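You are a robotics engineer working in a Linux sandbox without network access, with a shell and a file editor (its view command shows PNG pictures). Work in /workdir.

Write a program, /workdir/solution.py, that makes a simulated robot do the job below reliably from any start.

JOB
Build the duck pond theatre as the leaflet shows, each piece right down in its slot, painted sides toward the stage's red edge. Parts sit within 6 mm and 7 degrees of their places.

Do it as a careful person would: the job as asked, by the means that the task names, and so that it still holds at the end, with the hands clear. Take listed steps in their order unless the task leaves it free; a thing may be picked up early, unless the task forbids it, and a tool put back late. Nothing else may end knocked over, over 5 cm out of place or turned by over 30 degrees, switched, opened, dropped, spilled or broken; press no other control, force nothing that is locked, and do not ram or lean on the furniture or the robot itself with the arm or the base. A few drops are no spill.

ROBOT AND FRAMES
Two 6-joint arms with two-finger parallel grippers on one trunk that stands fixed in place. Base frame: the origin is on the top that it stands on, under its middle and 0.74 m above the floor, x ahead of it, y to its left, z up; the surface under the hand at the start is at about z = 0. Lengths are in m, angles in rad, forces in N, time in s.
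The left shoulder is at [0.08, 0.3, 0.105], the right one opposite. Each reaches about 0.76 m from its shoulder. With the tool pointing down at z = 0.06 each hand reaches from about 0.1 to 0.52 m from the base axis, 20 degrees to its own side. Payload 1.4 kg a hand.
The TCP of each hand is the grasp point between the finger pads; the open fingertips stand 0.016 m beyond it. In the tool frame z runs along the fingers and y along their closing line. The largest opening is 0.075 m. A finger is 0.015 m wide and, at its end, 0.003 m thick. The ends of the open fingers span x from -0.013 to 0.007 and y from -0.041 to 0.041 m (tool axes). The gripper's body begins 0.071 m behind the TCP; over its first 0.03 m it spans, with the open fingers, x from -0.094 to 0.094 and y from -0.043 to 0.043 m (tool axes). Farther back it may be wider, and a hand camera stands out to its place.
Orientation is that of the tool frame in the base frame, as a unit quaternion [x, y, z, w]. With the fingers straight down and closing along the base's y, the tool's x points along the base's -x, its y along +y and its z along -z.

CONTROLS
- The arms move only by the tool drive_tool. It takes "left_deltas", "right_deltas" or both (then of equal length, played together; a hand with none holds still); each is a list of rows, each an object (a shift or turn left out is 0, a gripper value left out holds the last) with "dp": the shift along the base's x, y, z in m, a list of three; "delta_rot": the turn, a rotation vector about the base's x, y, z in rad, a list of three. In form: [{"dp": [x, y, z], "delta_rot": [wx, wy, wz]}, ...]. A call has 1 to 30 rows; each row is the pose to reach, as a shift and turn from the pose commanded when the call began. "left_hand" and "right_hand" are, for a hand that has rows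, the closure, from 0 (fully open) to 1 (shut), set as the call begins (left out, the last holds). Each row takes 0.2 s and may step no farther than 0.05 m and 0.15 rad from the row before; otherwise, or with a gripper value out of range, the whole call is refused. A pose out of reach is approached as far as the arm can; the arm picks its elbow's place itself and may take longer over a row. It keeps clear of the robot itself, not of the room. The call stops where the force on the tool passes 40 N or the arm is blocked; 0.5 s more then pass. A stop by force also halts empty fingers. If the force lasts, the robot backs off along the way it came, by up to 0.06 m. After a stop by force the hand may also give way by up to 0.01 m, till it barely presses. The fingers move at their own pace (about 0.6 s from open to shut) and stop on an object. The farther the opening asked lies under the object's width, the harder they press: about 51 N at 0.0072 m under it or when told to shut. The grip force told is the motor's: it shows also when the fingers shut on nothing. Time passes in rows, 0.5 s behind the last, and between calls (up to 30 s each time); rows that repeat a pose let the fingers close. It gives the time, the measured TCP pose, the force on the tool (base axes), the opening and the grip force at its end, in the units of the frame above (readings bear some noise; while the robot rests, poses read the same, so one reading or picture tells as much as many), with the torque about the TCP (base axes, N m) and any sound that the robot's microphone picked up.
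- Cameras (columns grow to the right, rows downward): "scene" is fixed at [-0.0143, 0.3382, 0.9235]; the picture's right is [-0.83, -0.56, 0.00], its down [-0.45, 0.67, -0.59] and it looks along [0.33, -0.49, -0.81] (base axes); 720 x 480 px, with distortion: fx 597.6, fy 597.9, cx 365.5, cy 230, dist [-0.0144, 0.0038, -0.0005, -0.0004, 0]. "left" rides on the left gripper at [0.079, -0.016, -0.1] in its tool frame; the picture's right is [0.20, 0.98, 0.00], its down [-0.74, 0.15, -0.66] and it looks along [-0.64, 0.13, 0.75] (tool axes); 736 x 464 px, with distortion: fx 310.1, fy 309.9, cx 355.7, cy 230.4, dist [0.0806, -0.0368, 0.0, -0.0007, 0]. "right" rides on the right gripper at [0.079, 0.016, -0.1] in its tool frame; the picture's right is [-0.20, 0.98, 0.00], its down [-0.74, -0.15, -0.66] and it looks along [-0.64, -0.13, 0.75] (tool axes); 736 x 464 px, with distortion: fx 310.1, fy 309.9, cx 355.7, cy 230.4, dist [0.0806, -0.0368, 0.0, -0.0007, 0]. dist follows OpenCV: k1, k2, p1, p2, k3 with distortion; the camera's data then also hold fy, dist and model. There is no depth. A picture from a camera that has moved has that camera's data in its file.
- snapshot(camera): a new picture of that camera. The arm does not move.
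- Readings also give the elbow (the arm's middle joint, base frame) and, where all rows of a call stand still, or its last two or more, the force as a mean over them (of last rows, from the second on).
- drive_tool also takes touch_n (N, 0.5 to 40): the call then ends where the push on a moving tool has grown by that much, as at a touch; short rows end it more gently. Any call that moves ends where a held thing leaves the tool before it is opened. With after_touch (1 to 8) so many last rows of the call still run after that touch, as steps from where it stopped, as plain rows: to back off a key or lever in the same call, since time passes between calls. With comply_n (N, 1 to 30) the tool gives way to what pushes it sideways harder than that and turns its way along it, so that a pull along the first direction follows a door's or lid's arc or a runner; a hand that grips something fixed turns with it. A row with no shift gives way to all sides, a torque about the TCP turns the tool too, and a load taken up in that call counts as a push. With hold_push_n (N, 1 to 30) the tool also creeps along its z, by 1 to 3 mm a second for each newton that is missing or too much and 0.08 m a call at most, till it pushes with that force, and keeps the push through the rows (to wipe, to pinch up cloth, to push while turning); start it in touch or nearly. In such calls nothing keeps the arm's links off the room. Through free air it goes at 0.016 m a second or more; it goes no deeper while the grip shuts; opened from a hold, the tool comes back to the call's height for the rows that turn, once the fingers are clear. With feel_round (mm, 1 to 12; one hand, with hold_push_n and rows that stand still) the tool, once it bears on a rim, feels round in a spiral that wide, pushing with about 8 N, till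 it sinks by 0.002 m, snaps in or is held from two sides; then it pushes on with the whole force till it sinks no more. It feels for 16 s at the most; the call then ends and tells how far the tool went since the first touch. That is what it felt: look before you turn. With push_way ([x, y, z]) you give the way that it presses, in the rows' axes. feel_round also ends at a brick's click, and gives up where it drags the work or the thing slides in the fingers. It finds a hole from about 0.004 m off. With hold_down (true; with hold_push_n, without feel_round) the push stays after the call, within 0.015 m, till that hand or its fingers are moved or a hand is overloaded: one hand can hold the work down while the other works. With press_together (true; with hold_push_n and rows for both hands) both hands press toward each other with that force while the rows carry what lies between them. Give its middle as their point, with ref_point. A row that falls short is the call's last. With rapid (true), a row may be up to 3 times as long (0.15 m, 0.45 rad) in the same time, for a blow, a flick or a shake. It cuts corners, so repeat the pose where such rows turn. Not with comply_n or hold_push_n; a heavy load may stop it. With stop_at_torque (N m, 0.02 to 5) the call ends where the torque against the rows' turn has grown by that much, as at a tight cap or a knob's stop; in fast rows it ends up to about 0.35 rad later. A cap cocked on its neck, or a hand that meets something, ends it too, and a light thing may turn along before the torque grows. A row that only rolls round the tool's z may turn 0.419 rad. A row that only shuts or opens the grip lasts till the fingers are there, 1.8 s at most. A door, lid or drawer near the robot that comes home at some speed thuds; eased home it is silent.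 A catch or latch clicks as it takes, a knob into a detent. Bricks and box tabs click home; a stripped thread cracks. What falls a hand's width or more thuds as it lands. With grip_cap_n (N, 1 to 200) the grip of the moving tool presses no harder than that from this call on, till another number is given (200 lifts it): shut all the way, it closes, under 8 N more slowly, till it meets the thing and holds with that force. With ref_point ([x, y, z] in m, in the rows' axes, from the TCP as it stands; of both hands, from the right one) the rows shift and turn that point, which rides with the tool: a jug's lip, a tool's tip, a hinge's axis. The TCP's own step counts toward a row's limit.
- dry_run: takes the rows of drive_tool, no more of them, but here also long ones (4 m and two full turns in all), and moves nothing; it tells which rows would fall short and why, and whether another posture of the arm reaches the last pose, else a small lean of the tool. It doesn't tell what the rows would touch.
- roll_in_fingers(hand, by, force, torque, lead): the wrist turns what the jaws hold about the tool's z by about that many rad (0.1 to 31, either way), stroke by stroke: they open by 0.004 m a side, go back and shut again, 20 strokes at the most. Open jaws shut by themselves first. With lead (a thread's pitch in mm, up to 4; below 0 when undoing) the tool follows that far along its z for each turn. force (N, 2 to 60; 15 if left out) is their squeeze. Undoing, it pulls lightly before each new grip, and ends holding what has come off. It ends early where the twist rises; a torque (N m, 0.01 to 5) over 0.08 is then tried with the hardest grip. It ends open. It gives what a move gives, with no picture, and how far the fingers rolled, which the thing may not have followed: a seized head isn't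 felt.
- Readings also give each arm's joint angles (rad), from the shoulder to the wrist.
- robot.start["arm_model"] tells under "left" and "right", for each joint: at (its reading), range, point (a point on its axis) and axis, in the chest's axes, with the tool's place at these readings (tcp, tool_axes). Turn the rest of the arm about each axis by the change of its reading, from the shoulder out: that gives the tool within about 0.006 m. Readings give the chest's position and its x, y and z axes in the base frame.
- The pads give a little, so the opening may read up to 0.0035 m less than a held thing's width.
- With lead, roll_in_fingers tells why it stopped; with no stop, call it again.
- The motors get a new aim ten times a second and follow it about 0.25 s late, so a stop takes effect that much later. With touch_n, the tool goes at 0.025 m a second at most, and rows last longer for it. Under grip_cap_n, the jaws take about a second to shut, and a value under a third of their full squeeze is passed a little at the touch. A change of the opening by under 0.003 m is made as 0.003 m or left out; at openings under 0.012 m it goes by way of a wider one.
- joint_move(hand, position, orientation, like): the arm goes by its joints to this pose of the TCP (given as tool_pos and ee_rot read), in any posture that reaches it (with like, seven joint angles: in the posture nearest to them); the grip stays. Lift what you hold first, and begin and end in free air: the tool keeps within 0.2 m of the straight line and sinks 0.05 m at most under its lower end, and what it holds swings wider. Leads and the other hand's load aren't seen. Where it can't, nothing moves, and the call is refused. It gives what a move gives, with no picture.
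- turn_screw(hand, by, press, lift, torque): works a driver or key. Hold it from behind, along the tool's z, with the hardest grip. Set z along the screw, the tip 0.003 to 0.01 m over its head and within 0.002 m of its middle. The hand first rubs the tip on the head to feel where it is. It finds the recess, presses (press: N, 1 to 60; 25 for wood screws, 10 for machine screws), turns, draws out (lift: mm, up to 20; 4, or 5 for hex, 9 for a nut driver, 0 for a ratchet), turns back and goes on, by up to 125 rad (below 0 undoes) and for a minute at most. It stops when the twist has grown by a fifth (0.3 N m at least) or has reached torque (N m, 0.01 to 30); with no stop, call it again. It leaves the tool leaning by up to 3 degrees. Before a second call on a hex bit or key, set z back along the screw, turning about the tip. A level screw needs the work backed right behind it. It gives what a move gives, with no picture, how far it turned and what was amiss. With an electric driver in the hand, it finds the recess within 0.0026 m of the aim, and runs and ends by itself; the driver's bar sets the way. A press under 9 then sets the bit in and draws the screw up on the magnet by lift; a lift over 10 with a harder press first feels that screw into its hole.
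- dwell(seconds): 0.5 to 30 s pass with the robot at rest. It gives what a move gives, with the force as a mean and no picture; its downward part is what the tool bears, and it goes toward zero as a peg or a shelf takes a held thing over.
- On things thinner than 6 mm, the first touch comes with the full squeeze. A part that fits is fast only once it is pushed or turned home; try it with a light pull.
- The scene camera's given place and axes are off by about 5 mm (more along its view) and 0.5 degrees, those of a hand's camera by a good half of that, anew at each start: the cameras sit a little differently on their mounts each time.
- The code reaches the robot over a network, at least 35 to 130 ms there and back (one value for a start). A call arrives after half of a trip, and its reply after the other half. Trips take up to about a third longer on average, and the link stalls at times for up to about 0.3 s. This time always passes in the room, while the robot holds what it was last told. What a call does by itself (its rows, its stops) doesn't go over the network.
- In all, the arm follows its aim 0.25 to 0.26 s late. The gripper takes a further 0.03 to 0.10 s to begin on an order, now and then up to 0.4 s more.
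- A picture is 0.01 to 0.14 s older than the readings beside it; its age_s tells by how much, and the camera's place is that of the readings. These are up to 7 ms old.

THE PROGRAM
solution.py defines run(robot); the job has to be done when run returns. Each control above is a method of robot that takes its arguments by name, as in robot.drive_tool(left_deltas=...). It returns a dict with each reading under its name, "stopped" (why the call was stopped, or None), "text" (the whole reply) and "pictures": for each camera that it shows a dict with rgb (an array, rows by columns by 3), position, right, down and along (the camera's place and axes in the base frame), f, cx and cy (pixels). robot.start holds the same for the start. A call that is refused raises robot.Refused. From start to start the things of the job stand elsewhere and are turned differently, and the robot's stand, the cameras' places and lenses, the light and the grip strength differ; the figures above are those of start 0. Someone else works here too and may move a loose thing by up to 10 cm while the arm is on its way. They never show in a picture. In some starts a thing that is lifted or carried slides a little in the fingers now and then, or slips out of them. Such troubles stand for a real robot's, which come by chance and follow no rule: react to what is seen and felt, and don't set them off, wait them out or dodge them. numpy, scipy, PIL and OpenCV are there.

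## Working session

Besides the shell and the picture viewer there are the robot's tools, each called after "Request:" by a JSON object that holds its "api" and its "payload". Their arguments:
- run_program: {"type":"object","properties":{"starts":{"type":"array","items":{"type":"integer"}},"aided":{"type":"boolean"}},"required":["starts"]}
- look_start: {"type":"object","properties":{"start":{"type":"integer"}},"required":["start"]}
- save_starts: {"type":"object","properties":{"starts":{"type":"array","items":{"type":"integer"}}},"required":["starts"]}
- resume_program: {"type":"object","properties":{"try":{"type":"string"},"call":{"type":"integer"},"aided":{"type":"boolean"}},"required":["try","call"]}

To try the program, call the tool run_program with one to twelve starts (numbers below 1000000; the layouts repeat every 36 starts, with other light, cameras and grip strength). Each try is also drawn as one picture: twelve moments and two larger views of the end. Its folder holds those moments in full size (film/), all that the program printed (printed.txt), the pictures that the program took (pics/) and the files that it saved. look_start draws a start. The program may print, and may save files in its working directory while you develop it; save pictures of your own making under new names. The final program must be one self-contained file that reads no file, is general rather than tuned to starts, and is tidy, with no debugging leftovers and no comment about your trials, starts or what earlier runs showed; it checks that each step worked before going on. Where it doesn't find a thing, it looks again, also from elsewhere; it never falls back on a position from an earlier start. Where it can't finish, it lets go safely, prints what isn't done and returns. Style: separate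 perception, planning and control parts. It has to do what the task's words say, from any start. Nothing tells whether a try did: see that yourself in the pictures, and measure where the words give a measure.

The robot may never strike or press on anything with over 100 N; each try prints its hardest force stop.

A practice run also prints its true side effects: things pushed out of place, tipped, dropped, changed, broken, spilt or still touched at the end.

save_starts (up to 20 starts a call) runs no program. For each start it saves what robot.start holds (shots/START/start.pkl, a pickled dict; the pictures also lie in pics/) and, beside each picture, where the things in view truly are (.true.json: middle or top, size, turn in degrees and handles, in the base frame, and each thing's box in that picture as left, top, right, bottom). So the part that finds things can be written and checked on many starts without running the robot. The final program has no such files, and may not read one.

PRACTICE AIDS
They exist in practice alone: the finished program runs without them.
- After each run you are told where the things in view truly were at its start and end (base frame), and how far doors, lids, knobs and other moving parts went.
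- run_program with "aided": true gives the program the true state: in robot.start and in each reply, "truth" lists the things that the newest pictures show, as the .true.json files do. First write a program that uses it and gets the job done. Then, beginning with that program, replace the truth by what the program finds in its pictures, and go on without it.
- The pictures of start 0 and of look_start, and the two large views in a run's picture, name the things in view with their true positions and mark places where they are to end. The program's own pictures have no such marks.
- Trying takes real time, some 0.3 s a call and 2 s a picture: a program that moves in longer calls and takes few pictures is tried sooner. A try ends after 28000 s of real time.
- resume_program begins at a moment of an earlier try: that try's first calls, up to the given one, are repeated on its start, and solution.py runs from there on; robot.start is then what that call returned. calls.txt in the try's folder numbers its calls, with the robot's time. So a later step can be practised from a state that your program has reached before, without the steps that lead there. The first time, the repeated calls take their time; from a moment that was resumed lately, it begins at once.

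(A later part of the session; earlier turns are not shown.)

Request:
{"api": "run_program", "payload": {"starts": [42,78,82,118,154,51,87,52,88,43,45,57]}}

```text
start 42: the program ran to its end; ended at 1420 s after 606 calls; force stops 0; side effects: none; picture: runs/020_start42/film.png
truly, at the start (base frame, m): sky flat middle [0.509, 0.157, 0.088], turned -90.0 degrees; hill flat middle [0.509, -0.377, 0.056], turned -90.0 degrees; apple tree middle [0.439, 0.212, 0.073], turned -90.0 degrees; cherry tree middle [0.439, 0.102, 0.073], turned -90.0 degrees; long wave strip middle [0.439, -0.377, 0.032], turned -90.0 degrees; mother duck middle [0.369, 0.211, 0.046], turned -90.0 degrees; duckling middle [0.369, 0.096, 0.034], turned -90.0 degrees; duckling middle [0.369, -0.314, 0.034], turned -90.0 degrees; short wave strip middle [0.304, 0.157, 0.026], turned -90.0 degrees; reed clump middle [0.369, -0.385, 0.046], turned -90.0 degrees; reed clump middle [0.369, -0.45, 0.046], turned -90.0 degrees; card sun middle [0.246, 0.157, 0.059], turned -90.0 degrees; curtain pillar middle [0.304, -0.332, 0.087], turned -90.0 degrees; curtain pillar middle [0.304, -0.422, 0.087], turned -90.0 degrees; star arch middle [0.548, -0.073, 0.02], turned 91.0 degrees; theatre board middle [0.374, -0.11, 0.03], turned -90.0 degrees
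truly, at the end (base frame, m): sky flat middle [0.409, -0.11, 0.093], turned -90.0 degrees; hill flat middle [0.381, -0.11, 0.061], turned -90.0 degrees; apple tree middle [0.353, -0.045, 0.078], turned -90.0 degrees; cherry tree middle [0.353, -0.177, 0.078], turned -90.0 degrees; long wave strip middle [0.325, -0.109, 0.037], turned -90.0 degrees; mother duck middle [0.297, -0.066, 0.051], turned -90.0 degrees; duckling middle [0.297, -0.125, 0.039], turned -90.0 degrees; duckling middle [0.297, -0.169, 0.039], turned -90.0 degrees; short wave strip middle [0.269, -0.11, 0.031], turned -90.0 degrees; reed clump middle [0.269, -0.035, 0.051], turned -90.0 degrees; reed clump middle [0.269, -0.186, 0.051], turned -90.0 degrees; card sun middle [0.409, -0.161, 0.161], turned -90.0 degrees; curtain pillar middle [0.243, -0.002, 0.092], turned -90.0 degrees; curtain pillar middle [0.243, -0.218, 0.092], turned -90.0 degrees; star arch middle [0.242, -0.11, 0.177], turned -90.0 degrees
UNFINISHED []
calls 606 real 2359 in calls 1942 cpu 247 MB 448

start 78: the program ran to its end; ended at 1449 s after 612 calls; force stops 0; side effects: none; picture: runs/020_start78/film.png
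truly, at the start (base frame, m): sky flat middle [0.505, 0.157, 0.088], turned -90.0 degrees; hill flat middle [0.509, -0.377, 0.056], turned -90.0 degrees; apple tree middle [0.439, 0.212, 0.073], turned -90.0 degrees; cherry tree middle [0.439, 0.102, 0.073], turned -90.0 degrees; long wave strip middle [0.439, -0.377, 0.032], turned -90.0 degrees; mother duck middle [0.369, 0.211, 0.046], turned -90.0 degrees; duckling middle [0.369, 0.096, 0.034], turned -90.0 degrees; duckling middle [0.369, -0.314, 0.034], turned -90.0 degrees; short wave strip middle [0.304, 0.157, 0.026], turned -90.0 degrees; reed clump middle [0.369, -0.385, 0.046], turned -90.0 degrees; reed clump middle [0.369, -0.45, 0.046], turned -90.0 degrees; card sun middle [0.246, 0.157, 0.059], turned -90.0 degrees; curtain pillar middle [0.304, -0.332, 0.087], turned -89.0 degrees; curtain pillar middle [0.304, -0.422, 0.087], turned -90.0 degrees; star arch middle [0.548, -0.073, 0.02], turned 91.0 degrees; theatre board middle [0.374, -0.11, 0.03], turned -90.0 degrees
truly, at the end (base frame, m): sky flat middle [0.409, -0.11, 0.093], turned -90.0 degrees; hill flat middle [0.381, -0.11, 0.061], turned -90.0 degrees; apple tree middle [0.353, -0.044, 0.078], turned -90.0 degrees; cherry tree middle [0.353, -0.177, 0.078], turned -90.0 degrees; long wave strip middle [0.325, -0.11, 0.037], turned -90.0 degrees; mother duck middle [0.297, -0.066, 0.051], turned -90.0 degrees; duckling middle [0.297, -0.125, 0.039], turned -90.0 degrees; duckling middle [0.297, -0.169, 0.039], turned -90.0 degrees; short wave strip middle [0.269, -0.11, 0.031], turned -90.0 degrees; reed clump middle [0.269, -0.033, 0.051], turned -90.0 degrees; reed clump middle [0.269, -0.185, 0.051], turned -92.0 degrees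; card sun middle [0.409, -0.161, 0.161], turned -89.0 degrees; curtain pillar middle [0.243, -0.002, 0.092], turned -90.0 degrees; curtain pillar middle [0.243, -0.218, 0.092], turned -90.0 degrees; star arch middle [0.243, -0.11, 0.177], turned -90.0 degrees
UNFINISHED []
calls 612 real 2456 in calls 2000 cpu 258 MB 445

start 82: the program ran to its end; ended at 1453 s after 580 calls; force stops 0; side effects: none; picture: runs/020_start82/film.png
truly, at the start (base frame, m): sky flat middle [0.509, 0.157, 0.088], turned -90.0 degrees; hill flat middle [0.509, -0.377, 0.056], turned -90.0 degrees; apple tree middle [0.439, 0.212, 0.073], turned -90.0 degrees; cherry tree middle [0.439, 0.102, 0.073], turned -90.0 degrees; long wave strip middle [0.439, -0.377, 0.032], turned -90.0 degrees; mother duck middle [0.369, 0.211, 0.046], turned -90.0 degrees; duckling middle [0.369, 0.096, 0.034], turned -90.0 degrees; duckling middle [0.369, -0.314, 0.034], turned -90.0 degrees; short wave strip middle [0.304, 0.157, 0.026], turned -90.0 degrees; reed clump middle [0.369, -0.385, 0.046], turned -90.0 degrees; reed clump middle [0.369, -0.45, 0.046], turned -90.0 degrees; card sun middle [0.246, 0.157, 0.059], turned -90.0 degrees; curtain pillar middle [0.304, -0.332, 0.087], turned -90.0 degrees; curtain pillar middle [0.304, -0.422, 0.087], turned -90.0 degrees; star arch middle [0.554, -0.284, 0.01], turned 90.0 degrees; theatre board middle [0.374, -0.11, 0.03], turned -90.0 degrees
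truly, at the end (base frame, m): sky flat middle [0.409, -0.109, 0.093], turned -90.0 degrees; hill flat middle [0.381, -0.111, 0.061], turned -90.0 degrees; apple tree middle [0.353, -0.044, 0.078], turned -90.0 degrees; cherry tree middle [0.353, -0.177, 0.078], turned -90.0 degrees; long wave strip middle [0.325, -0.11, 0.037], turned -90.0 degrees; mother duck middle [0.297, -0.067, 0.051], turned -90.0 degrees; duckling middle [0.297, -0.125, 0.039], turned -90.0 degrees; duckling middle [0.297, -0.169, 0.039], turned -90.0 degrees; short wave strip middle [0.269, -0.11, 0.031], turned -90.0 degrees; reed clump middle [0.269, -0.186, 0.051], turned -90.0 degrees; card sun middle [0.409, -0.162, 0.161], turned -90.0 degrees; curtain pillar middle [0.243, -0.002, 0.092], turned -90.0 degrees; curtain pillar middle [0.243, -0.219, 0.092], turned -90.0 degrees; star arch middle [0.554, -0.284, 0.006], turned 90.0 degrees
A step failed: no way to grasp the arch
A step failed: no way to grasp the arch
A step failed: no way to grasp the arch
A step failed: no way to grasp the arch
A step failed: no way to grasp the arch
A step failed: no way to grasp the arch
A step failed: no way to grasp the arch
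A step failed: no way to grasp the arch
A step failed: no way to grasp the arch
A step failed: no way to grasp the arch
UNFINISHED ['arch']
calls 580 real 2539 in calls 1947 cpu 360 MB 458

start 118: the program ran to its end; ended at 1891 s after 748 calls; force stops 0; side effects: none; picture: runs/020_start118/film.png
truly, at the start (base frame, m): sky flat middle [0.509, 0.157, 0.088], turned -90.0 degrees; hill flat middle [0.509, -0.377, 0.056], turned -90.0 degrees; apple tree middle [0.439, 0.212, 0.073], turned -90.0 degrees; cherry tree middle [0.439, 0.102, 0.073], turned -90.0 degrees; long wave strip middle [0.439, -0.377, 0.032], turned -90.0 degrees; mother duck middle [0.369, 0.211, 0.046], turned -90.0 degrees; duckling middle [0.369, 0.096, 0.034], turned -90.0 degrees; duckling middle [0.369, -0.314, 0.034], turned -90.0 degrees; short wave strip middle [0.304, 0.157, 0.026], turned -90.0 degrees; reed clump middle [0.369, -0.385, 0.046], turned -90.0 degrees; reed clump middle [0.369, -0.45, 0.046], turned -90.0 degrees; card sun middle [0.246, 0.157, 0.059], turned -90.0 degrees; curtain pillar middle [0.304, -0.332, 0.087], turned -90.0 degrees; curtain pillar middle [0.304, -0.422, 0.087], turned -90.0 degrees; star arch middle [0.554, -0.284, 0.01], turned 90.0 degrees; theatre board middle [0.374, -0.11, 0.03], turned -90.0 degrees
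truly, at the end (base frame, m): sky flat middle [0.409, -0.11, 0.093], turned -90.0 degrees; hill flat middle [0.381, -0.11, 0.061], turned -90.0 degrees; apple tree middle [0.353, -0.044, 0.078], turned -90.0 degrees; cherry tree middle [0.353, -0.176, 0.078], turned -90.0 degrees; long wave strip middle [0.325, -0.11, 0.037], turned -90.0 degrees; mother duck middle [0.297, -0.067, 0.051], turned -90.0 degrees; duckling middle [0.297, -0.125, 0.039], turned -90.0 degrees; duckling middle [0.297, -0.169, 0.039], turned -90.0 degrees; short wave strip middle [0.269, -0.11, 0.031], turned -90.0 degrees; reed clump middle [0.269, -0.187, 0.051], turned -90.0 degrees; card sun middle [0.409, -0.162, 0.161], turned -90.0 degrees; curtain pillar middle [0.243, -0.002, 0.092], turned -89.0 degrees; curtain pillar middle [0.243, -0.218, 0.092], turned -90.0 degrees; star arch middle [0.243, -0.11, 0.177], turned -90.0 degrees
A step failed: the sun's hook is not behind its bearer
A step failed: no way to grasp the arch
A step failed: no way to grasp the arch
A step failed: the fingers have missed the arch
A step failed: the fingers have missed the arch
A step failed: the stage is not where it was
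UNFINISHED []
calls 748 real 2971 in calls 2303 cpu 427 MB 523

start 154: the program ran to its end; ended at 1547 s after 639 calls; force stops 0; side effects: none; picture: runs/020_start154/film.png
truly, at the start (base frame, m): sky flat middle [0.509, 0.157, 0.088], turned -90.0 degrees; hill flat middle [0.509, -0.377, 0.056], turned -90.0 degrees; apple tree middle [0.439, 0.212, 0.073], turned -90.0 degrees; cherry tree middle [0.439, 0.102, 0.073], turned -90.0 degrees; long wave strip middle [0.439, -0.377, 0.032], turned -90.0 degrees; mother duck middle [0.369, 0.211, 0.046], turned -90.0 degrees; duckling middle [0.369, 0.096, 0.034], turned -90.0 degrees; duckling middle [0.369, -0.314, 0.034], turned -90.0 degrees; short wave strip middle [0.304, 0.157, 0.026], turned -90.0 degrees; reed clump middle [0.369, -0.385, 0.046], turned -90.0 degrees; reed clump middle [0.369, -0.45, 0.046], turned -90.0 degrees; card sun middle [0.246, 0.157, 0.059], turned -90.0 degrees; curtain pillar middle [0.304, -0.332, 0.087], turned -90.0 degrees; curtain pillar middle [0.304, -0.422, 0.087], turned -90.0 degrees; star arch middle [0.554, -0.284, 0.01], turned 90.0 degrees; theatre board middle [0.374, -0.11, 0.03], turned -90.0 degrees
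truly, at the end (base frame, m): sky flat middle [0.409, -0.109, 0.093], turned -90.0 degrees; hill flat middle [0.381, -0.11, 0.061], turned -90.0 degrees; apple tree middle [0.353, -0.044, 0.078], turned -90.0 degrees; cherry tree middle [0.353, -0.177, 0.078], turned -90.0 degrees; long wave strip middle [0.325, -0.11, 0.037], turned -90.0 degrees; mother duck middle [0.297, -0.066, 0.051], turned -90.0 degrees; duckling middle [0.297, -0.125, 0.039], turned -90.0 degrees; duckling middle [0.297, -0.169, 0.039], turned -90.0 degrees; short wave strip middle [0.269, -0.11, 0.031], turned -90.0 degrees; reed clump middle [0.269, -0.034, 0.051], turned -90.0 degrees; reed clump middle [0.269, -0.186, 0.051], turned -90.0 degrees; card sun middle [0.409, -0.161, 0.161], turned -91.0 degrees; curtain pillar middle [0.243, -0.002, 0.092], turned -90.0 degrees; curtain pillar middle [0.243, -0.218, 0.092], turned -89.0 degrees; star arch middle [0.243, -0.111, 0.177], turned -90.0 degrees
A step failed: no way to grasp the arch
A step failed: no way to grasp the arch
A step failed: the fingers have missed the arch
A step failed: no way for the fingers to the arch
UNFINISHED []
calls 639 real 2501 in calls 1986 cpu 291 MB 448

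start 51: the program ran to its end; ended at 1459 s after 620 calls; force stops 0; side effects: none; picture: runs/020_start51/film.png
truly, at the start (base frame, m): sky flat middle [0.459, 0.107, 0.088], turned -90.0 degrees; hill flat middle [0.459, -0.427, 0.056], turned -90.0 degrees; apple tree middle [0.389, 0.162, 0.073], turned -90.0 degrees; cherry tree middle [0.389, 0.052, 0.073], turned -90.0 degrees; long wave strip middle [0.389, -0.427, 0.032], turned -90.0 degrees; mother duck middle [0.319, 0.161, 0.046], turned -90.0 degrees; duckling middle [0.319, 0.046, 0.034], turned -90.0 degrees; duckling middle [0.319, -0.364, 0.034], turned -90.0 degrees; short wave strip middle [0.254, 0.107, 0.026], turned -90.0 degrees; reed clump middle [0.319, -0.435, 0.046], turned -90.0 degrees; reed clump middle [0.319, -0.5, 0.046], turned -90.0 degrees; card sun middle [0.196, 0.107, 0.059], turned -90.0 degrees; curtain pillar middle [0.254, -0.382, 0.087], turned -90.0 degrees; curtain pillar middle [0.254, -0.472, 0.087], turned -90.0 degrees; star arch middle [0.498, -0.288, 0.02], turned -92.0 degrees
truly, at the end (base frame, m): sky flat middle [0.359, -0.161, 0.093], turned -90.0 degrees; hill flat middle [0.331, -0.16, 0.061], turned -90.0 degrees; apple tree middle [0.306, -0.094, 0.078], turned -90.0 degrees; cherry tree middle [0.306, -0.226, 0.078], turned -90.0 degrees; long wave strip middle [0.275, -0.16, 0.037], turned -90.0 degrees; mother duck middle [0.247, -0.116, 0.051], turned -90.0 degrees; duckling middle [0.247, -0.175, 0.039], turned -90.0 degrees; duckling middle [0.248, -0.219, 0.039], turned -90.0 degrees; short wave strip middle [0.219, -0.16, 0.031], turned -90.0 degrees; reed clump middle [0.219, -0.083, 0.051], turned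 -91.0 degrees; reed clump middle [0.219, -0.236, 0.051], turned -90.0 degrees; card sun middle [0.359, -0.212, 0.161], turned -90.0 degrees; curtain pillar middle [0.193, -0.052, 0.092], turned -90.0 degrees; curtain pillar middle [0.193, -0.269, 0.092], turned -89.0 degrees; star arch middle [0.193, -0.161, 0.177], turned -90.0 degrees
A step failed: the stage is not where it was
UNFINISHED []
calls 620 real 2415 in calls 1909 cpu 278 MB 423

start 87: the program did not end by itself; ended at 68 s after 29 calls; force stops 0; side effects: none; picture: runs/020_start87/film.png
truly, at the start (base frame, m): sky flat middle [0.459, 0.107, 0.088], turned -90.0 degrees; hill flat middle [0.459, -0.427, 0.056], turned -90.0 degrees; apple tree middle [0.389, 0.162, 0.073], turned -90.0 degrees; cherry tree middle [0.389, 0.052, 0.073], turned -90.0 degrees; long wave strip middle [0.389, -0.427, 0.032], turned -90.0 degrees; mother duck middle [0.319, 0.161, 0.046], turned -90.0 degrees; duckling middle [0.319, 0.046, 0.034], turned -90.0 degrees; duckling middle [0.319, -0.364, 0.034], turned -90.0 degrees; short wave strip middle [0.254, 0.107, 0.026], turned -90.0 degrees; reed clump middle [0.319, -0.435, 0.046], turned -90.0 degrees; reed clump middle [0.319, -0.5, 0.046], turned -90.0 degrees; card sun middle [0.196, 0.107, 0.059], turned -90.0 degrees; curtain pillar middle [0.254, -0.382, 0.087], turned -90.0 degrees; curtain pillar middle [0.254, -0.472, 0.087], turned -90.0 degrees; star arch middle [0.498, -0.288, 0.02], turned -92.0 degrees
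truly, at the end (base frame, m): sky flat middle [0.459, 0.107, 0.088], turned -90.0 degrees; hill flat middle [0.459, -0.427, 0.056], turned -90.0 degrees; apple tree middle [0.389, 0.162, 0.073], turned -90.0 degrees; cherry tree middle [0.389, 0.052, 0.073], turned -90.0 degrees; long wave strip middle [0.389, -0.427, 0.032], turned -90.0 degrees; mother duck middle [0.319, 0.161, 0.046], turned -90.0 degrees; duckling middle [0.319, 0.046, 0.034], turned -90.0 degrees; duckling middle [0.319, -0.364, 0.034], turned -90.0 degrees; short wave strip middle [0.254, 0.107, 0.026], turned -90.0 degrees; reed clump middle [0.319, -0.435, 0.046], turned -90.0 degrees; reed clump middle [0.319, -0.5, 0.046], turned -90.0 degrees; card sun middle [0.196, 0.107, 0.059], turned -90.0 degrees; curtain pillar middle [0.254, -0.382, 0.087], turned -90.0 degrees; curtain pillar middle [0.254, -0.472, 0.087], turned -90.0 degrees; star arch middle [0.498, -0.288, 0.02], turned -92.0 degrees

start 52: the program ran to its end; ended at 1393 s after 568 calls; force stops 0; side effects: none; picture: runs/020_start52/film.png
truly, at the start (base frame, m): sky flat middle [0.459, 0.107, 0.088], turned -90.0 degrees; hill flat middle [0.459, -0.427, 0.056], turned -90.0 degrees; apple tree middle [0.389, 0.162, 0.073], turned -90.0 degrees; cherry tree middle [0.389, 0.052, 0.073], turned -90.0 degrees; long wave strip middle [0.389, -0.427, 0.032], turned -90.0 degrees; mother duck middle [0.319, 0.161, 0.046], turned -90.0 degrees; duckling middle [0.319, 0.046, 0.034], turned -90.0 degrees; duckling middle [0.319, -0.364, 0.034], turned -90.0 degrees; short wave strip middle [0.254, 0.107, 0.026], turned -90.0 degrees; reed clump middle [0.319, -0.435, 0.046], turned -90.0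 degrees; reed clump middle [0.319, -0.5, 0.046], turned -90.0 degrees; card sun middle [0.196, 0.107, 0.059], turned -90.0 degrees; curtain pillar middle [0.254, -0.382, 0.087], turned -90.0 degrees; curtain pillar middle [0.254, -0.472, 0.087], turned -90.0 degrees; star arch middle [0.471, -0.176, 0.029], turned -88.0 degrees
truly, at the end (base frame, m): sky flat middle [0.359, -0.16, 0.093], turned -90.0 degrees; hill flat middle [0.331, -0.16, 0.061], turned -90.0 degrees; apple tree middle [0.306, -0.093, 0.078], turned -90.0 degrees; cherry tree middle [0.303, -0.226, 0.078], turned -90.0 degrees; long wave strip middle [0.275, -0.16, 0.037], turned -90.0 degrees; mother duck middle [0.247, -0.116, 0.051], turned -90.0 degrees; duckling middle [0.247, -0.175, 0.039], turned -90.0 degrees; duckling middle [0.247, -0.219, 0.039], turned -90.0 degrees; short wave strip middle [0.219, -0.16, 0.031], turned -90.0 degrees; reed clump middle [0.219, -0.083, 0.051], turned -92.0 degrees; reed clump middle [0.219, -0.236, 0.051], turned -90.0 degrees; card sun middle [0.358, -0.212, 0.161], turned -90.0 degrees; curtain pillar middle [0.193, -0.051, 0.092], turned -90.0 degrees; curtain pillar middle [0.193, -0.268, 0.092], turned -89.0 degrees; star arch middle [0.193, -0.16, 0.177], turned -90.0 degrees
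UNFINISHED []
calls 568 real 2338 in calls 1893 cpu 265 MB 457

start 88: the program ran to its end; ended at 1576 s after 651 calls; force stops 0; side effects: none; picture: runs/020_start88/film.png
truly, at the start (base frame, m): sky flat middle [0.459, 0.107, 0.088], turned -90.0 degrees; hill flat middle [0.459, -0.427, 0.056], turned -90.0 degrees; apple tree middle [0.389, 0.162, 0.073], turned -90.0 degrees; cherry tree middle [0.389, 0.052, 0.073], turned -90.0 degrees; long wave strip middle [0.389, -0.427, 0.032], turned -90.0 degrees; mother duck middle [0.319, 0.161, 0.046], turned -90.0 degrees; duckling middle [0.319, 0.046, 0.034], turned -90.0 degrees; duckling middle [0.319, -0.364, 0.034], turned -90.0 degrees; short wave strip middle [0.254, 0.107, 0.026], turned -90.0 degrees; reed clump middle [0.319, -0.435, 0.046], turned -90.0 degrees; reed clump middle [0.319, -0.5, 0.046], turned -90.0 degrees; card sun middle [0.196, 0.107, 0.059], turned -90.0 degrees; curtain pillar middle [0.254, -0.382, 0.087], turned -90.0 degrees; curtain pillar middle [0.254, -0.472, 0.087], turned -90.0 degrees; star arch middle [0.471, -0.176, 0.029], turned -88.0 degrees
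truly, at the end (base frame, m): sky flat middle [0.359, -0.16, 0.093], turned -90.0 degrees; hill flat middle [0.331, -0.159, 0.061], turned -90.0 degrees; apple tree middle [0.306, -0.094, 0.078], turned -90.0 degrees; cherry tree middle [0.303, -0.226, 0.078], turned -90.0 degrees; long wave strip middle [0.275, -0.161, 0.037], turned -90.0 degrees; mother duck middle [0.247, -0.116, 0.051], turned -90.0 degrees; duckling middle [0.247, -0.175, 0.039], turned -90.0 degrees; duckling middle [0.248, -0.219, 0.039], turned -90.0 degrees; short wave strip middle [0.219, -0.161, 0.031], turned -90.0 degrees; reed clump middle [0.219, -0.083, 0.051], turned -91.0 degrees; reed clump middle [0.219, -0.236, 0.051], turned -90.0 degrees; card sun middle [0.359, -0.211, 0.161], turned -90.0 degrees; curtain pillar middle [0.193, -0.052, 0.092], turned -91.0 degrees; curtain pillar middle [0.193, -0.269, 0.092], turned -89.0 degrees; star arch middle [0.193, -0.161, 0.177], turned -90.0 degrees
A step failed: the stage is not where it was
UNFINISHED []
calls 651 real 2534 in calls 2037 cpu 302 MB 424

start 43: the program ran to its end; ended at 1556 s after 624 calls; force stops 0; side effects: none; picture: runs/020_start43/film.png
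truly, at the start (base frame, m): sky flat middle [0.459, 0.057, 0.088], turned -90.0 degrees; hill flat middle [0.459, -0.477, 0.056], turned -90.0 degrees; apple tree middle [0.389, 0.112, 0.073], turned -90.0 degrees; cherry tree middle [0.389, 0.002, 0.073], turned -90.0 degrees; long wave strip middle [0.389, -0.477, 0.032], turned -90.0 degrees; mother duck middle [0.319, 0.111, 0.046], turned -90.0 degrees; duckling middle [0.319, -0.004, 0.034], turned -90.0 degrees; duckling middle [0.319, -0.414, 0.034], turned -90.0 degrees; short wave strip middle [0.254, 0.057, 0.026], turned -90.0 degrees; reed clump middle [0.319, -0.485, 0.046], turned -90.0 degrees; reed clump middle [0.319, -0.55, 0.046], turned -90.0 degrees; card sun middle [0.196, 0.057, 0.059], turned -90.0 degrees; curtain pillar middle [0.254, -0.432, 0.087], turned -90.0 degrees; curtain pillar middle [0.254, -0.522, 0.087], turned -90.0 degrees; star arch middle [0.439, -0.21, 0.029], turned -90.0 degrees; theatre stage middle [0.277, -0.21, 0.019], turned -90.0 degrees
truly, at the end (base frame, m): sky flat middle [0.359, -0.211, 0.093], turned -90.0 degrees; hill flat middle [0.331, -0.21, 0.061], turned -90.0 degrees; apple tree middle [0.303, -0.145, 0.078], turned -90.0 degrees; cherry tree middle [0.306, -0.276, 0.078], turned -90.0 degrees; long wave strip middle [0.275, -0.21, 0.037], turned -90.0 degrees; mother duck middle [0.247, -0.166, 0.051], turned -90.0 degrees; duckling middle [0.247, -0.225, 0.039], turned -90.0 degrees; duckling middle [0.247, -0.269, 0.039], turned -90.0 degrees; short wave strip middle [0.219, -0.21, 0.031], turned -90.0 degrees; reed clump middle [0.219, -0.133, 0.051], turned -92.0 degrees; reed clump middle [0.219, -0.286, 0.051], turned -90.0 degrees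; card sun middle [0.359, -0.264, 0.161], turned -90.0 degrees; curtain pillar middle [0.193, -0.102, 0.092], turned -91.0 degrees; curtain pillar middle [0.193, -0.319, 0.092], turned -89.0 degrees; star arch middle [0.193, -0.21, 0.177], turned -90.0 degrees; theatre stage middle [0.276, -0.21, 0.019], turned -90.0 degrees
UNFINISHED []
calls 624 real 2478 in calls 1971 cpu 285 MB 425

start 45: the program ran to its end; ended at 1521 s after 683 calls; force stops 0; side effects: none; picture: runs/020_start45/film.png
truly, at the start (base frame, m): sky flat middle [0.459, 0.207, 0.088], turned -90.0 degrees; hill flat middle [0.459, -0.327, 0.056], turned -90.0 degrees; apple tree middle [0.389, 0.262, 0.073], turned -90.0 degrees; cherry tree middle [0.389, 0.152, 0.073], turned -90.0 degrees; long wave strip middle [0.389, -0.327, 0.032], turned -90.0 degrees; mother duck middle [0.319, 0.261, 0.046], turned -90.0 degrees; duckling middle [0.319, 0.146, 0.034], turned -90.0 degrees; duckling middle [0.319, -0.264, 0.034], turned -90.0 degrees; short wave strip middle [0.254, 0.207, 0.026], turned -90.0 degrees; reed clump middle [0.319, -0.335, 0.046], turned -90.0 degrees; reed clump middle [0.319, -0.4, 0.046], turned -90.0 degrees; card sun middle [0.196, 0.207, 0.059], turned -90.0 degrees; curtain pillar middle [0.254, -0.281, 0.087], turned -90.0 degrees; curtain pillar middle [0.254, -0.372, 0.087], turned -90.0 degrees; star arch middle [0.439, -0.06, 0.029], turned -90.0 degrees; theatre board middle [0.324, -0.06, 0.03], turned -90.0 degrees
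truly, at the end (base frame, m): sky flat middle [0.359, -0.06, 0.093], turned -90.0 degrees; hill flat middle [0.331, -0.06, 0.061], turned -90.0 degrees; apple tree middle [0.303, 0.006, 0.078], turned -90.0 degrees; cherry tree middle [0.303, -0.126, 0.078], turned -90.0 degrees; long wave strip middle [0.275, -0.059, 0.037], turned -90.0 degrees; mother duck middle [0.247, -0.016, 0.051], turned -90.0 degrees; duckling middle [0.247, -0.075, 0.039], turned -90.0 degrees; duckling middle [0.247, -0.119, 0.039], turned -90.0 degrees; short wave strip middle [0.219, -0.059, 0.031], turned -90.0 degrees; reed clump middle [0.219, 0.016, 0.051], turned -90.0 degrees; card sun middle [0.359, -0.111, 0.161], turned -90.0 degrees; curtain pillar middle [0.193, 0.049, 0.092], turned -90.0 degrees; curtain pillar middle [0.193, -0.167, 0.092], turned -90.0 degrees; star arch middle [0.193, -0.06, 0.177], turned -90.0 degrees
A step failed: the arch does not go in
UNFINISHED []
calls 683 real 2566 in calls 2061 cpu 298 MB 424

start 57: the program ran to its end; ended at 1435 s after 601 calls; force stops 0; side effects: none; picture: runs/020_start57/film.png
truly, at the start (base frame, m): sky flat middle [0.509, 0.107, 0.088], turned -90.0 degrees; hill flat middle [0.509, -0.427, 0.056], turned -90.0 degrees; apple tree middle [0.439, 0.162, 0.073], turned -90.0 degrees; cherry tree middle [0.439, 0.052, 0.073], turned -90.0 degrees; long wave strip middle [0.439, -0.427, 0.032], turned -90.0 degrees; mother duck middle [0.369, 0.161, 0.046], turned -90.0 degrees; duckling middle [0.369, 0.046, 0.034], turned -90.0 degrees; duckling middle [0.369, -0.364, 0.034], turned -90.0 degrees; short wave strip middle [0.304, 0.107, 0.026], turned -90.0 degrees; reed clump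 middle [0.369, -0.435, 0.046], turned -90.0 degrees; reed clump middle [0.369, -0.5, 0.046], turned -90.0 degrees; card sun middle [0.246, 0.107, 0.059], turned -90.0 degrees; curtain pillar middle [0.304, -0.382, 0.087], turned -90.0 degrees; curtain pillar middle [0.304, -0.472, 0.087], turned -90.0 degrees; star arch middle [0.489, -0.16, 0.029], turned -90.0 degrees; theatre stage middle [0.327, -0.16, 0.019], turned -90.0 degrees
truly, at the end (base frame, m): sky flat middle [0.409, -0.16, 0.093], turned -90.0 degrees; hill flat middle [0.381, -0.16, 0.061], turned -90.0 degrees; apple tree middle [0.353, -0.094, 0.078], turned -90.0 degrees; cherry tree middle [0.353, -0.226, 0.078], turned -90.0 degrees; long wave strip middle [0.325, -0.16, 0.037], turned -90.0 degrees; mother duck middle [0.297, -0.117, 0.051], turned -90.0 degrees; duckling middle [0.297, -0.175, 0.039], turned -90.0 degrees; duckling middle [0.297, -0.219, 0.039], turned -90.0 degrees; short wave strip middle [0.269, -0.16, 0.031], turned -90.0 degrees; reed clump middle [0.269, -0.083, 0.051], turned -92.0 degrees; reed clump middle [0.269, -0.237, 0.051], turned -90.0 degrees; card sun middle [0.409, -0.212, 0.161], turned -90.0 degrees; curtain pillar middle [0.243, -0.052, 0.092], turned -90.0 degrees; curtain pillar middle [0.243, -0.268, 0.092], turned -90.0 degrees; star arch middle [0.243, -0.16, 0.177], turned -90.0 degrees
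A step failed: the stage is not where it was
UNFINISHED []
calls 601 real 2388 in calls 1896 cpu 276 MB 424
```

```bash
cd /workdir; tail -5 runs/020_start87/printed.txt; tail -5 runs/020_start87/full.txt | cut -c1-200; ls runs/020_start87; free -m; cat /sys/fs/cgroup/memory.events 2>/dev/null; cat /sys/fs/cgroup/memory.max; dmesg 2>/dev/null | tail -3; for s in 82 118 154 51 88 45 57; do echo == $s; grep -E "failed|!!|plunged.* [1-9]$|missed|jolted|survey.*False|locate|grasp arch|shut.*0.0[234]" runs/020_start$s/full.txt | grep -v " look " | cut -c1-170; done
```

```text
  [29] proposal arch 746.4607127272902 0.8845212565258352 0.3229515179103387 [ 220.2 -128.5   20.3] [-0.2  1.2 -2.3]
  [29] proposal arch 747.4051514584137 0.8904964194751552 0.322494078809387 [ 220.3 -128.5   20.2] [-0.1  1.2 -2.3]
  [29] proposal arch 744.6006315237466 0.882886123571266 0.32247764070517254 [ 220.2 -128.5   20.3] [-0.2  1.2 -2.3]
  [29] proposal arch 744.1708217344278 0.23479337348036292 0.11990360418872531 [ 214.6 -171.6   17.5] [148.4   2.  -99.8]
  [29] proposal arch 757.2572631785418 0.25719587346856404 0.11655106355008052 [ 215.  -171.1   18.4] [150.1   4.5 -95.8]
calls.txt
film
film.png
fits
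full.txt
pics
printed.txt
solution.py
               total        used        free      shared  buff/cache   available
Mem:            3984         399        2827          13        1019        3585
Swap:              0           0           0
== 82
  [29] locate arch 7 3 [ 229.1 -173.4    7.7] [  5.  -94.7   5.1]
  [64] jolted sky
  [531] locate arch 0 0 [ 229.1 -173.4    7.7] [  5.  -94.7   5.1]
  [534] locate arch 1 1 [ 218.1 -160.6   17. ] [127.4   0.2 125.8]
  [536] locate arch 2 2 [ 227.4 -174.     6.6] [125.4   0.  129.1]
A step failed: no way to grasp the arch
  [536] locate arch 0 0 [ 227.4 -174.     6.6] [125.4   0.  129.1]
  [538] locate arch 1 1 [ 227.6 -173.3    7.1] [124.4   0.1 129. ]
  [540] locate arch 2 2 [ 227.6 -173.9    7.2] [124.2  -0.  130.2]
A step failed: no way to grasp the arch
  [540] locate arch 0 0 [ 227.6 -173.9    7.2] [124.2  -0.  130.2]
  [542] locate arch 1 1 [ 227.6 -173.9    6.9] [125.   -0.1 129.5]
  [544] locate arch 2 2 [ 227.7 -174.1    6.7] [-125.     0.  -129.5]
A step failed: no way to grasp the arch
  [544] locate arch 0 0 [ 227.7 -174.1    6.7] [-125.     0.  -129.5]
  [546] locate arch 1 0 [ 227.7 -174.1    6.7] [-125.     0.  -129.5]
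  [548] locate arch 2 1 [ 227.1 -174.1    7. ] [127.4   0.3 126.8]
  [550] locate arch 3 3 [ 227.5 -174.     6.9] [125.3   0.  129.2]
A step failed: no way to grasp the arch
  [550] locate arch 0 0 [ 227.5 -174.     6.9] [125.3   0.  129.2]
  [552] locate arch 1 1 [ 228.2 -174.     6.3] [123.6   0.1 130.4]
  [554] locate arch 2 2 [ 227.6 -174.     7.3] [-123.8    0.1 -130.6]
A step failed: no way to grasp the arch
  [554] locate arch 0 0 [ 227.6 -174.     7.3] [-123.8    0.1 -130.6]
  [556] locate arch 1 1 [ 227.9 -173.4    8. ] [-120.2    0.8 -133.5]
  [558] locate arch 2 1 [ 227.8 -174.1    7.9] [-120.6    0.5 -133.5]
  [560] locate arch 3 1 [ 228.2 -174.3    7.1] [-120.8    0.1 -133.4]
  [562] locate arch 4 3 [ 227.8 -174.2    7.7] [121.4   0.  132.9]
A step failed: no way to grasp the arch
  [562] locate arch 0 0 [ 227.8 -174.2    7.7] [121.4   0.  132.9]
  [564] locate arch 1 1 [ 226.8 -173.9    7.9] [-124.6    0.2 -129.3]
  [566] locate arch 2 2 [ 227.7 -174.2    6.9] [124.7  -0.  129.8]
A step failed: no way to grasp the arch
  [566] locate arch 0 0 [ 227.7 -174.2    6.9] [124.7  -0.  129.8]
  [568] locate arch 1 1 [ 227.4 -173.1    7.8] [-124.3    0.2 -130. ]
  [570] locate arch 2 2 [ 227.8 -173.3    6.9] [124.4  -0.  129.7]
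A step failed: no way to grasp the arch
  [570] locate arch 0 0 [ 227.8 -173.3    6.9] [124.4  -0.  129.7]
  [572] locate arch 1 1 [ 227.  -169.5   11.2] [-120.6    1.3 -132.3]
  [575] locate arch 2 2 [ 227.5 -173.8    7.2] [124.1   0.  130.2]
A step failed: no way to grasp the arch
  [575] locate arch 0 0 [ 227.5 -173.8    7.2] [124.1   0.  130.2]
  [577] locate arch 1 1 [ 227.6 -173.5    7.7] [-123.2    0.2 -130.9]
  [579] locate arch 2 2 [ 227.7 -174.     7.1] [124.4   0.  130. ]
A step failed: no way to grasp the arch
== 118
  [28] locate arch 7 6 [ 227.7 -173.8   10. ] [-112.3   -0.1 -140.3]
A step failed: the sun's hook is not behind its bearer
  [571] locate arch 0 0 [ 227.7 -173.8   10. ] [-112.3   -0.1 -140.3]
  [574] locate arch 1 1 [ 229.3 -175.4    5.2] [-117.4    0.2 -136.3]
  [577] locate arch 2 2 [ 227.7 -174.2    6.8] [124.7   0.  129.8]
A step failed: no way to grasp the arch
  [577] locate arch 0 0 [ 227.7 -174.2    6.8] [124.7   0.  129.8]
  [579] locate arch 1 1 [ 227.4 -173.7    7.3] [124.7   0.  129.2]
  [581] locate arch 2 2 [ 227.7 -174.1    6.9] [124.7   0.  129.6]
A step failed: no way to grasp the arch
  [581] locate arch 0 0 [ 227.7 -174.1    6.9] [124.7   0.  129.6]
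  [584] locate arch 1 1 [ 226.8 -170.1    9.8] [-125.8    0.9 -127.8]
  [586] locate arch 2 2 [ 226.7 -173.9   11.3] [125.2   2.5 127.1]
  [586] grasp arch right [-0.9  0.4  0.1] [ 10.7 112.   13.7] 0.029329742396569908
  [597] shut [ -0.7  -1.    4.5   3.5 121.3 -24.9] 0.0 0.029329742396569908
A step failed: the fingers have missed the arch
  [599] locate arch 0 0 [ 228.2 -171.7   10. ] [117.7   0.3 135.9]
  [601] locate arch 1 1 [ 233.9 -172.2   10.6] [-124.5   -2.1 -125.7]
  [603] locate arch 2 2 [ 235.  -174.1    6.4] [-125.1   -3.1 -126.8]
  [603] grasp arch right [-0.9  0.4  0.1] [ 10.7 103.8  14.7] 0.03139588914583659
  [614] shut [ -0.9  -1.5   5.5  -8.7 -51.9   6.4] 0.0 0.03139588914583659
A step failed: the fingers have missed the arch
  [616] locate arch 0 0 [ 234.8 -172.3    7.7] [-121.6   -3.9 -130. ]
  [618] locate arch 1 1 [ 243.1 -172.4    7.4] [-124.    -7.5 -122.9]
  [620] locate arch 2 2 [ 243.4 -173.7    6.3] [-122.9   -7.7 -124.3]
  [620] grasp arch right [-1.  -0.2  0.2] [ 8.  61.9 15.7] 0.037855679806649126
  [627] shut [  0.6  -1.   -0.7   0.9 -12.7  -0.7] 0.04 0.037855679806649126
  [630] grasp arch left [ 0.  -0.5 -0.9] [  0.  -22.   29.5] 0.013000000000000001
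  [634] jolted arch
  [641] fixture missed True False
  [643] fixture missed True False
  [645] fixture missed True False
A step failed: the stage is not where it was
  [652] locate stage 1 0 [-1.1  0.2 19.1] [-0.1 -0.1 -0. ]
  [654] locate stage 2 1 [-0.8  0.2 19. ] [-0.  -0.1  0. ]
  [656] locate stage 3 2 [-0.7  0.2 19.1] [-0. -0. -0.]
  [658] locate stage 4 2 [-0.7  0.2 19.1] [-0. -0. -0.]
  [660] locate stage 5 2 [-0.7  0.2 19.1] [-0. -0. -0.]
  [662] locate stage 6 2 [-0.7  0.2 19.2] [-0.1 -0.  -0. ]
  [664] locate stage 7 2 [-0.8  0.2 19.4] [-0.1  0.  -0.1]
  [666] locate stage 7 2 [-0.8  0.2 19.4] [-0.1  0.  -0.1]
  [666] grasp arch left [ 0.  -0.5 -0.9] [ 0.   0.  29.5] 0.013000000000000001
  [671] jolted arch
  [675] jolted arch
  [731] plunged [0.1 0.1 5.7 0.3 0.2 1.9] 1
== 154
  [28] locate arch 7 6 [ 227.8 -173.6    9.6] [-112.7   -0.2 -139.9]
  [533] locate arch 0 0 [ 227.8 -173.6    9.6] [-112.7   -0.2 -139.9]
  [536] locate arch 1 1 [ 227.4 -175.3   14.8] [-112.1    1.2 -139.8]
  [538] locate arch 2 2 [ 227.3 -174.6    8.4] [-122.3    0.4 -131.5]
A step failed: no way to grasp the arch
  [538] locate arch 0 0 [ 227.3 -174.6    8.4] [-122.3    0.4 -131.5]
  [540] locate arch 1 1 [ 227.6 -174.4    6.9] [-124.7    0.1 -129.6]
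  [542] locate arch 2 2 [ 227.8 -174.3    6.8] [-124.6    0.  -129.9]
A step failed: no way to grasp the arch
  [542] locate arch 0 0 [ 227.8 -174.3    6.8] [-124.6    0.  -129.9]
  [545] locate arch 1 1 [ 227.8 -175.5    6.1] [120.6   0.2 133.3]
  [547] locate arch 2 2 [ 226.8 -171.8   13.2] [120.4   1.8 131.9]
  [547] grasp arch right [-1.  0.  0.] [ 8.  60.1 18.7] 0.03693799848276045
  [558] shut [ -2.6   0.4   1.6  13.5 110.4  19.9] 0.0 0.03693799848276045
A step failed: the fingers have missed the arch
  [560] locate arch 0 0 [ 228.3 -169.6   12.5] [112.4   0.4 140.4]
  [562] locate arch 1 1 [ 237.6 -172.2    7.4] [-124.3   -5.1 -125.2]
  [565] locate arch 2 2 [ 237.7 -173.2    7.5] [-123.7   -5.5 -126.5]
  [565] grasp arch right [-0.9  0.4  0. ] [10.7 92.5 15.1] 0.032474619239704315
  [576] shut [ -0.6   0.7   0.2  -1.6 -80.5  21.5] 0.0349 0.032474619239704315
  [579] grasp arch left [ 0.  -0.5 -0.9] [  0. -11.  36.] 0.013000000000000001
  [583] jolted arch
A step failed: no way for the fingers to the arch
  [586] grasp arch left [ 0.  -0.5 -0.9] [ 0.  22.  22.9] 0.013000000000000001
  [594] jolted arch
  [610] jolted right pillar
  [614] jolted stage
  [625] jolted stage
== 51
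  [29] locate arch 7 7 [ 220.5 -128.3   20.5] [-0.1  0.2 -2.1]
  [372] fixture missed True False
  [374] fixture missed True False
  [376] fixture missed True False
A step failed: the stage is not where it was
  [381] locate stage 1 1 [-0.1  0.1 19. ] [-0. -0.  0.]
  [383] locate stage 2 2 [-0.5  0.1 19.1] [-0. -0. -0.]
  [385] locate stage 3 3 [-0.6  0.1 19.1] [0. 0. 0.]
  [569] locate arch 0 0 [ 220.5 -128.3   20.5] [-0.1  0.2 -2.1]
  [572] locate arch 1 1 [ 220.6 -127.7   20.8] [ 0.1  0.7 -2. ]
  [574] locate arch 2 2 [ 220.3 -127.6   21.2] [ 0.2  0.8 -1.9]
  [574] grasp arch right [ 0.   0.6 -0.8] [ 0.  11.  26.2] 0.013000000000000001
  [611] jolted arch
== 88
  [31] locate arch 7 7 [193.9 -15.8  28.7] [-0.   1.8  2.1]
  [287] survey sky:True/-2 sun:True/-7 apple tr:False/-6 cherry t:True/-1 long wav:True/1
  [289] survey apple tr:False/-6
  [416] fixture missed True False
  [418] fixture missed True False
  [420] fixture missed True False
A step failed: the stage is not where it was
  [425] locate stage 1 1 [-0.4  0.1 19. ] [-0. -0. -0.]
  [428] locate stage 2 2 [-0.7 -0.3 19.1] [-0.  0. -0.]
  [430] locate stage 3 3 [-0.7 -0.2 19.3] [-0.  0. -0.]
  [594] locate arch 0 0 [193.9 -15.8  28.7] [-0.   1.8  2.1]
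  [597] locate arch 1 1 [193.6 -15.7  30. ] [0.  0.7 2.1]
  [599] locate arch 2 2 [193.9 -16.   29.5] [-0.1  0.7  2. ]
  [599] grasp arch right [ 0.   0.6 -0.8] [ 0.  11.  19.6] 0.013000000000000001
  [641] jolted left pillar
== 45
  [28] locate arch 7 7 [162.4   0.2  28.4] [-0.1  1.7 -0.1]
  [528] locate arch 0 0 [162.4   0.2  28.4] [-0.1  1.7 -0.1]
  [530] locate arch 1 1 [161.9   0.1  29.4] [ 0.   0.6 -0.1]
  [533] locate arch 2 2 [161.9  -0.   29.8] [0.2 0.6 0.1]
  [533] grasp arch right [ 0.   0.3 -0.9] [ 0.   0.  16.4] 0.013000000000000001
  [550] jolted arch
  [567] jolted right pillar
  [567] jolted right pillar
  [571] jolted arch
  [575] jolted arch
  [577] jolted arch
  [588] plunged [ 5.7 -6.8  4.2  2.7 -6.7 11.7] 1
  [596] jolted arch
  [604] jolted left pillar
  [609] plunged [ 3.3  0.7  7.4  2.   0.7 11.5] 2
  [613] jolted arch
  [622] plunged [-0.  -0.8  8.3 -0.3 -0.8 10.4] 3
  [625] jolted arch
  [626] jolted arch
  [633] plunged [2.1 1.3 9.4 1.4 1.3 9.5] 4
  [636] jolted arch
  [639] plunged [ 2.1 -0.9  8.4  1.2 -0.9 11.2] 5
A step failed: the arch does not go in
== 57
  [28] locate arch 7 7 [161.9   0.1  29. ] [0.1 1.5 0.1]
  [368] fixture missed True False
  [370] fixture missed True False
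  [372] fixture missed True False
A step failed: the stage is not where it was
  [377] locate stage 1 1 [-0.1  0.1 19. ] [-0. -0. -0.]
  [379] locate stage 2 2 [-0.5  0.5 19.2] [-0.1 -0.  -0. ]
  [381] locate stage 3 3 [-0.5  0.2 19.2] [-0.1 -0.  -0. ]
  [553] locate arch 0 0 [161.9   0.1  29. ] [0.1 1.5 0.1]
  [556] locate arch 1 1 [161.7   1.5  30.4] [0.1 0.2 0.1]
  [559] locate arch 2 2 [162.2   0.2  29.2] [0.1 0.5 0. ]
  [559] grasp arch right [ 0.   0.6 -0.8] [ 0.  11.  19.6] 0.013000000000000001cat: /sys/fs/cgroup/memory.max: No such file or directory
```

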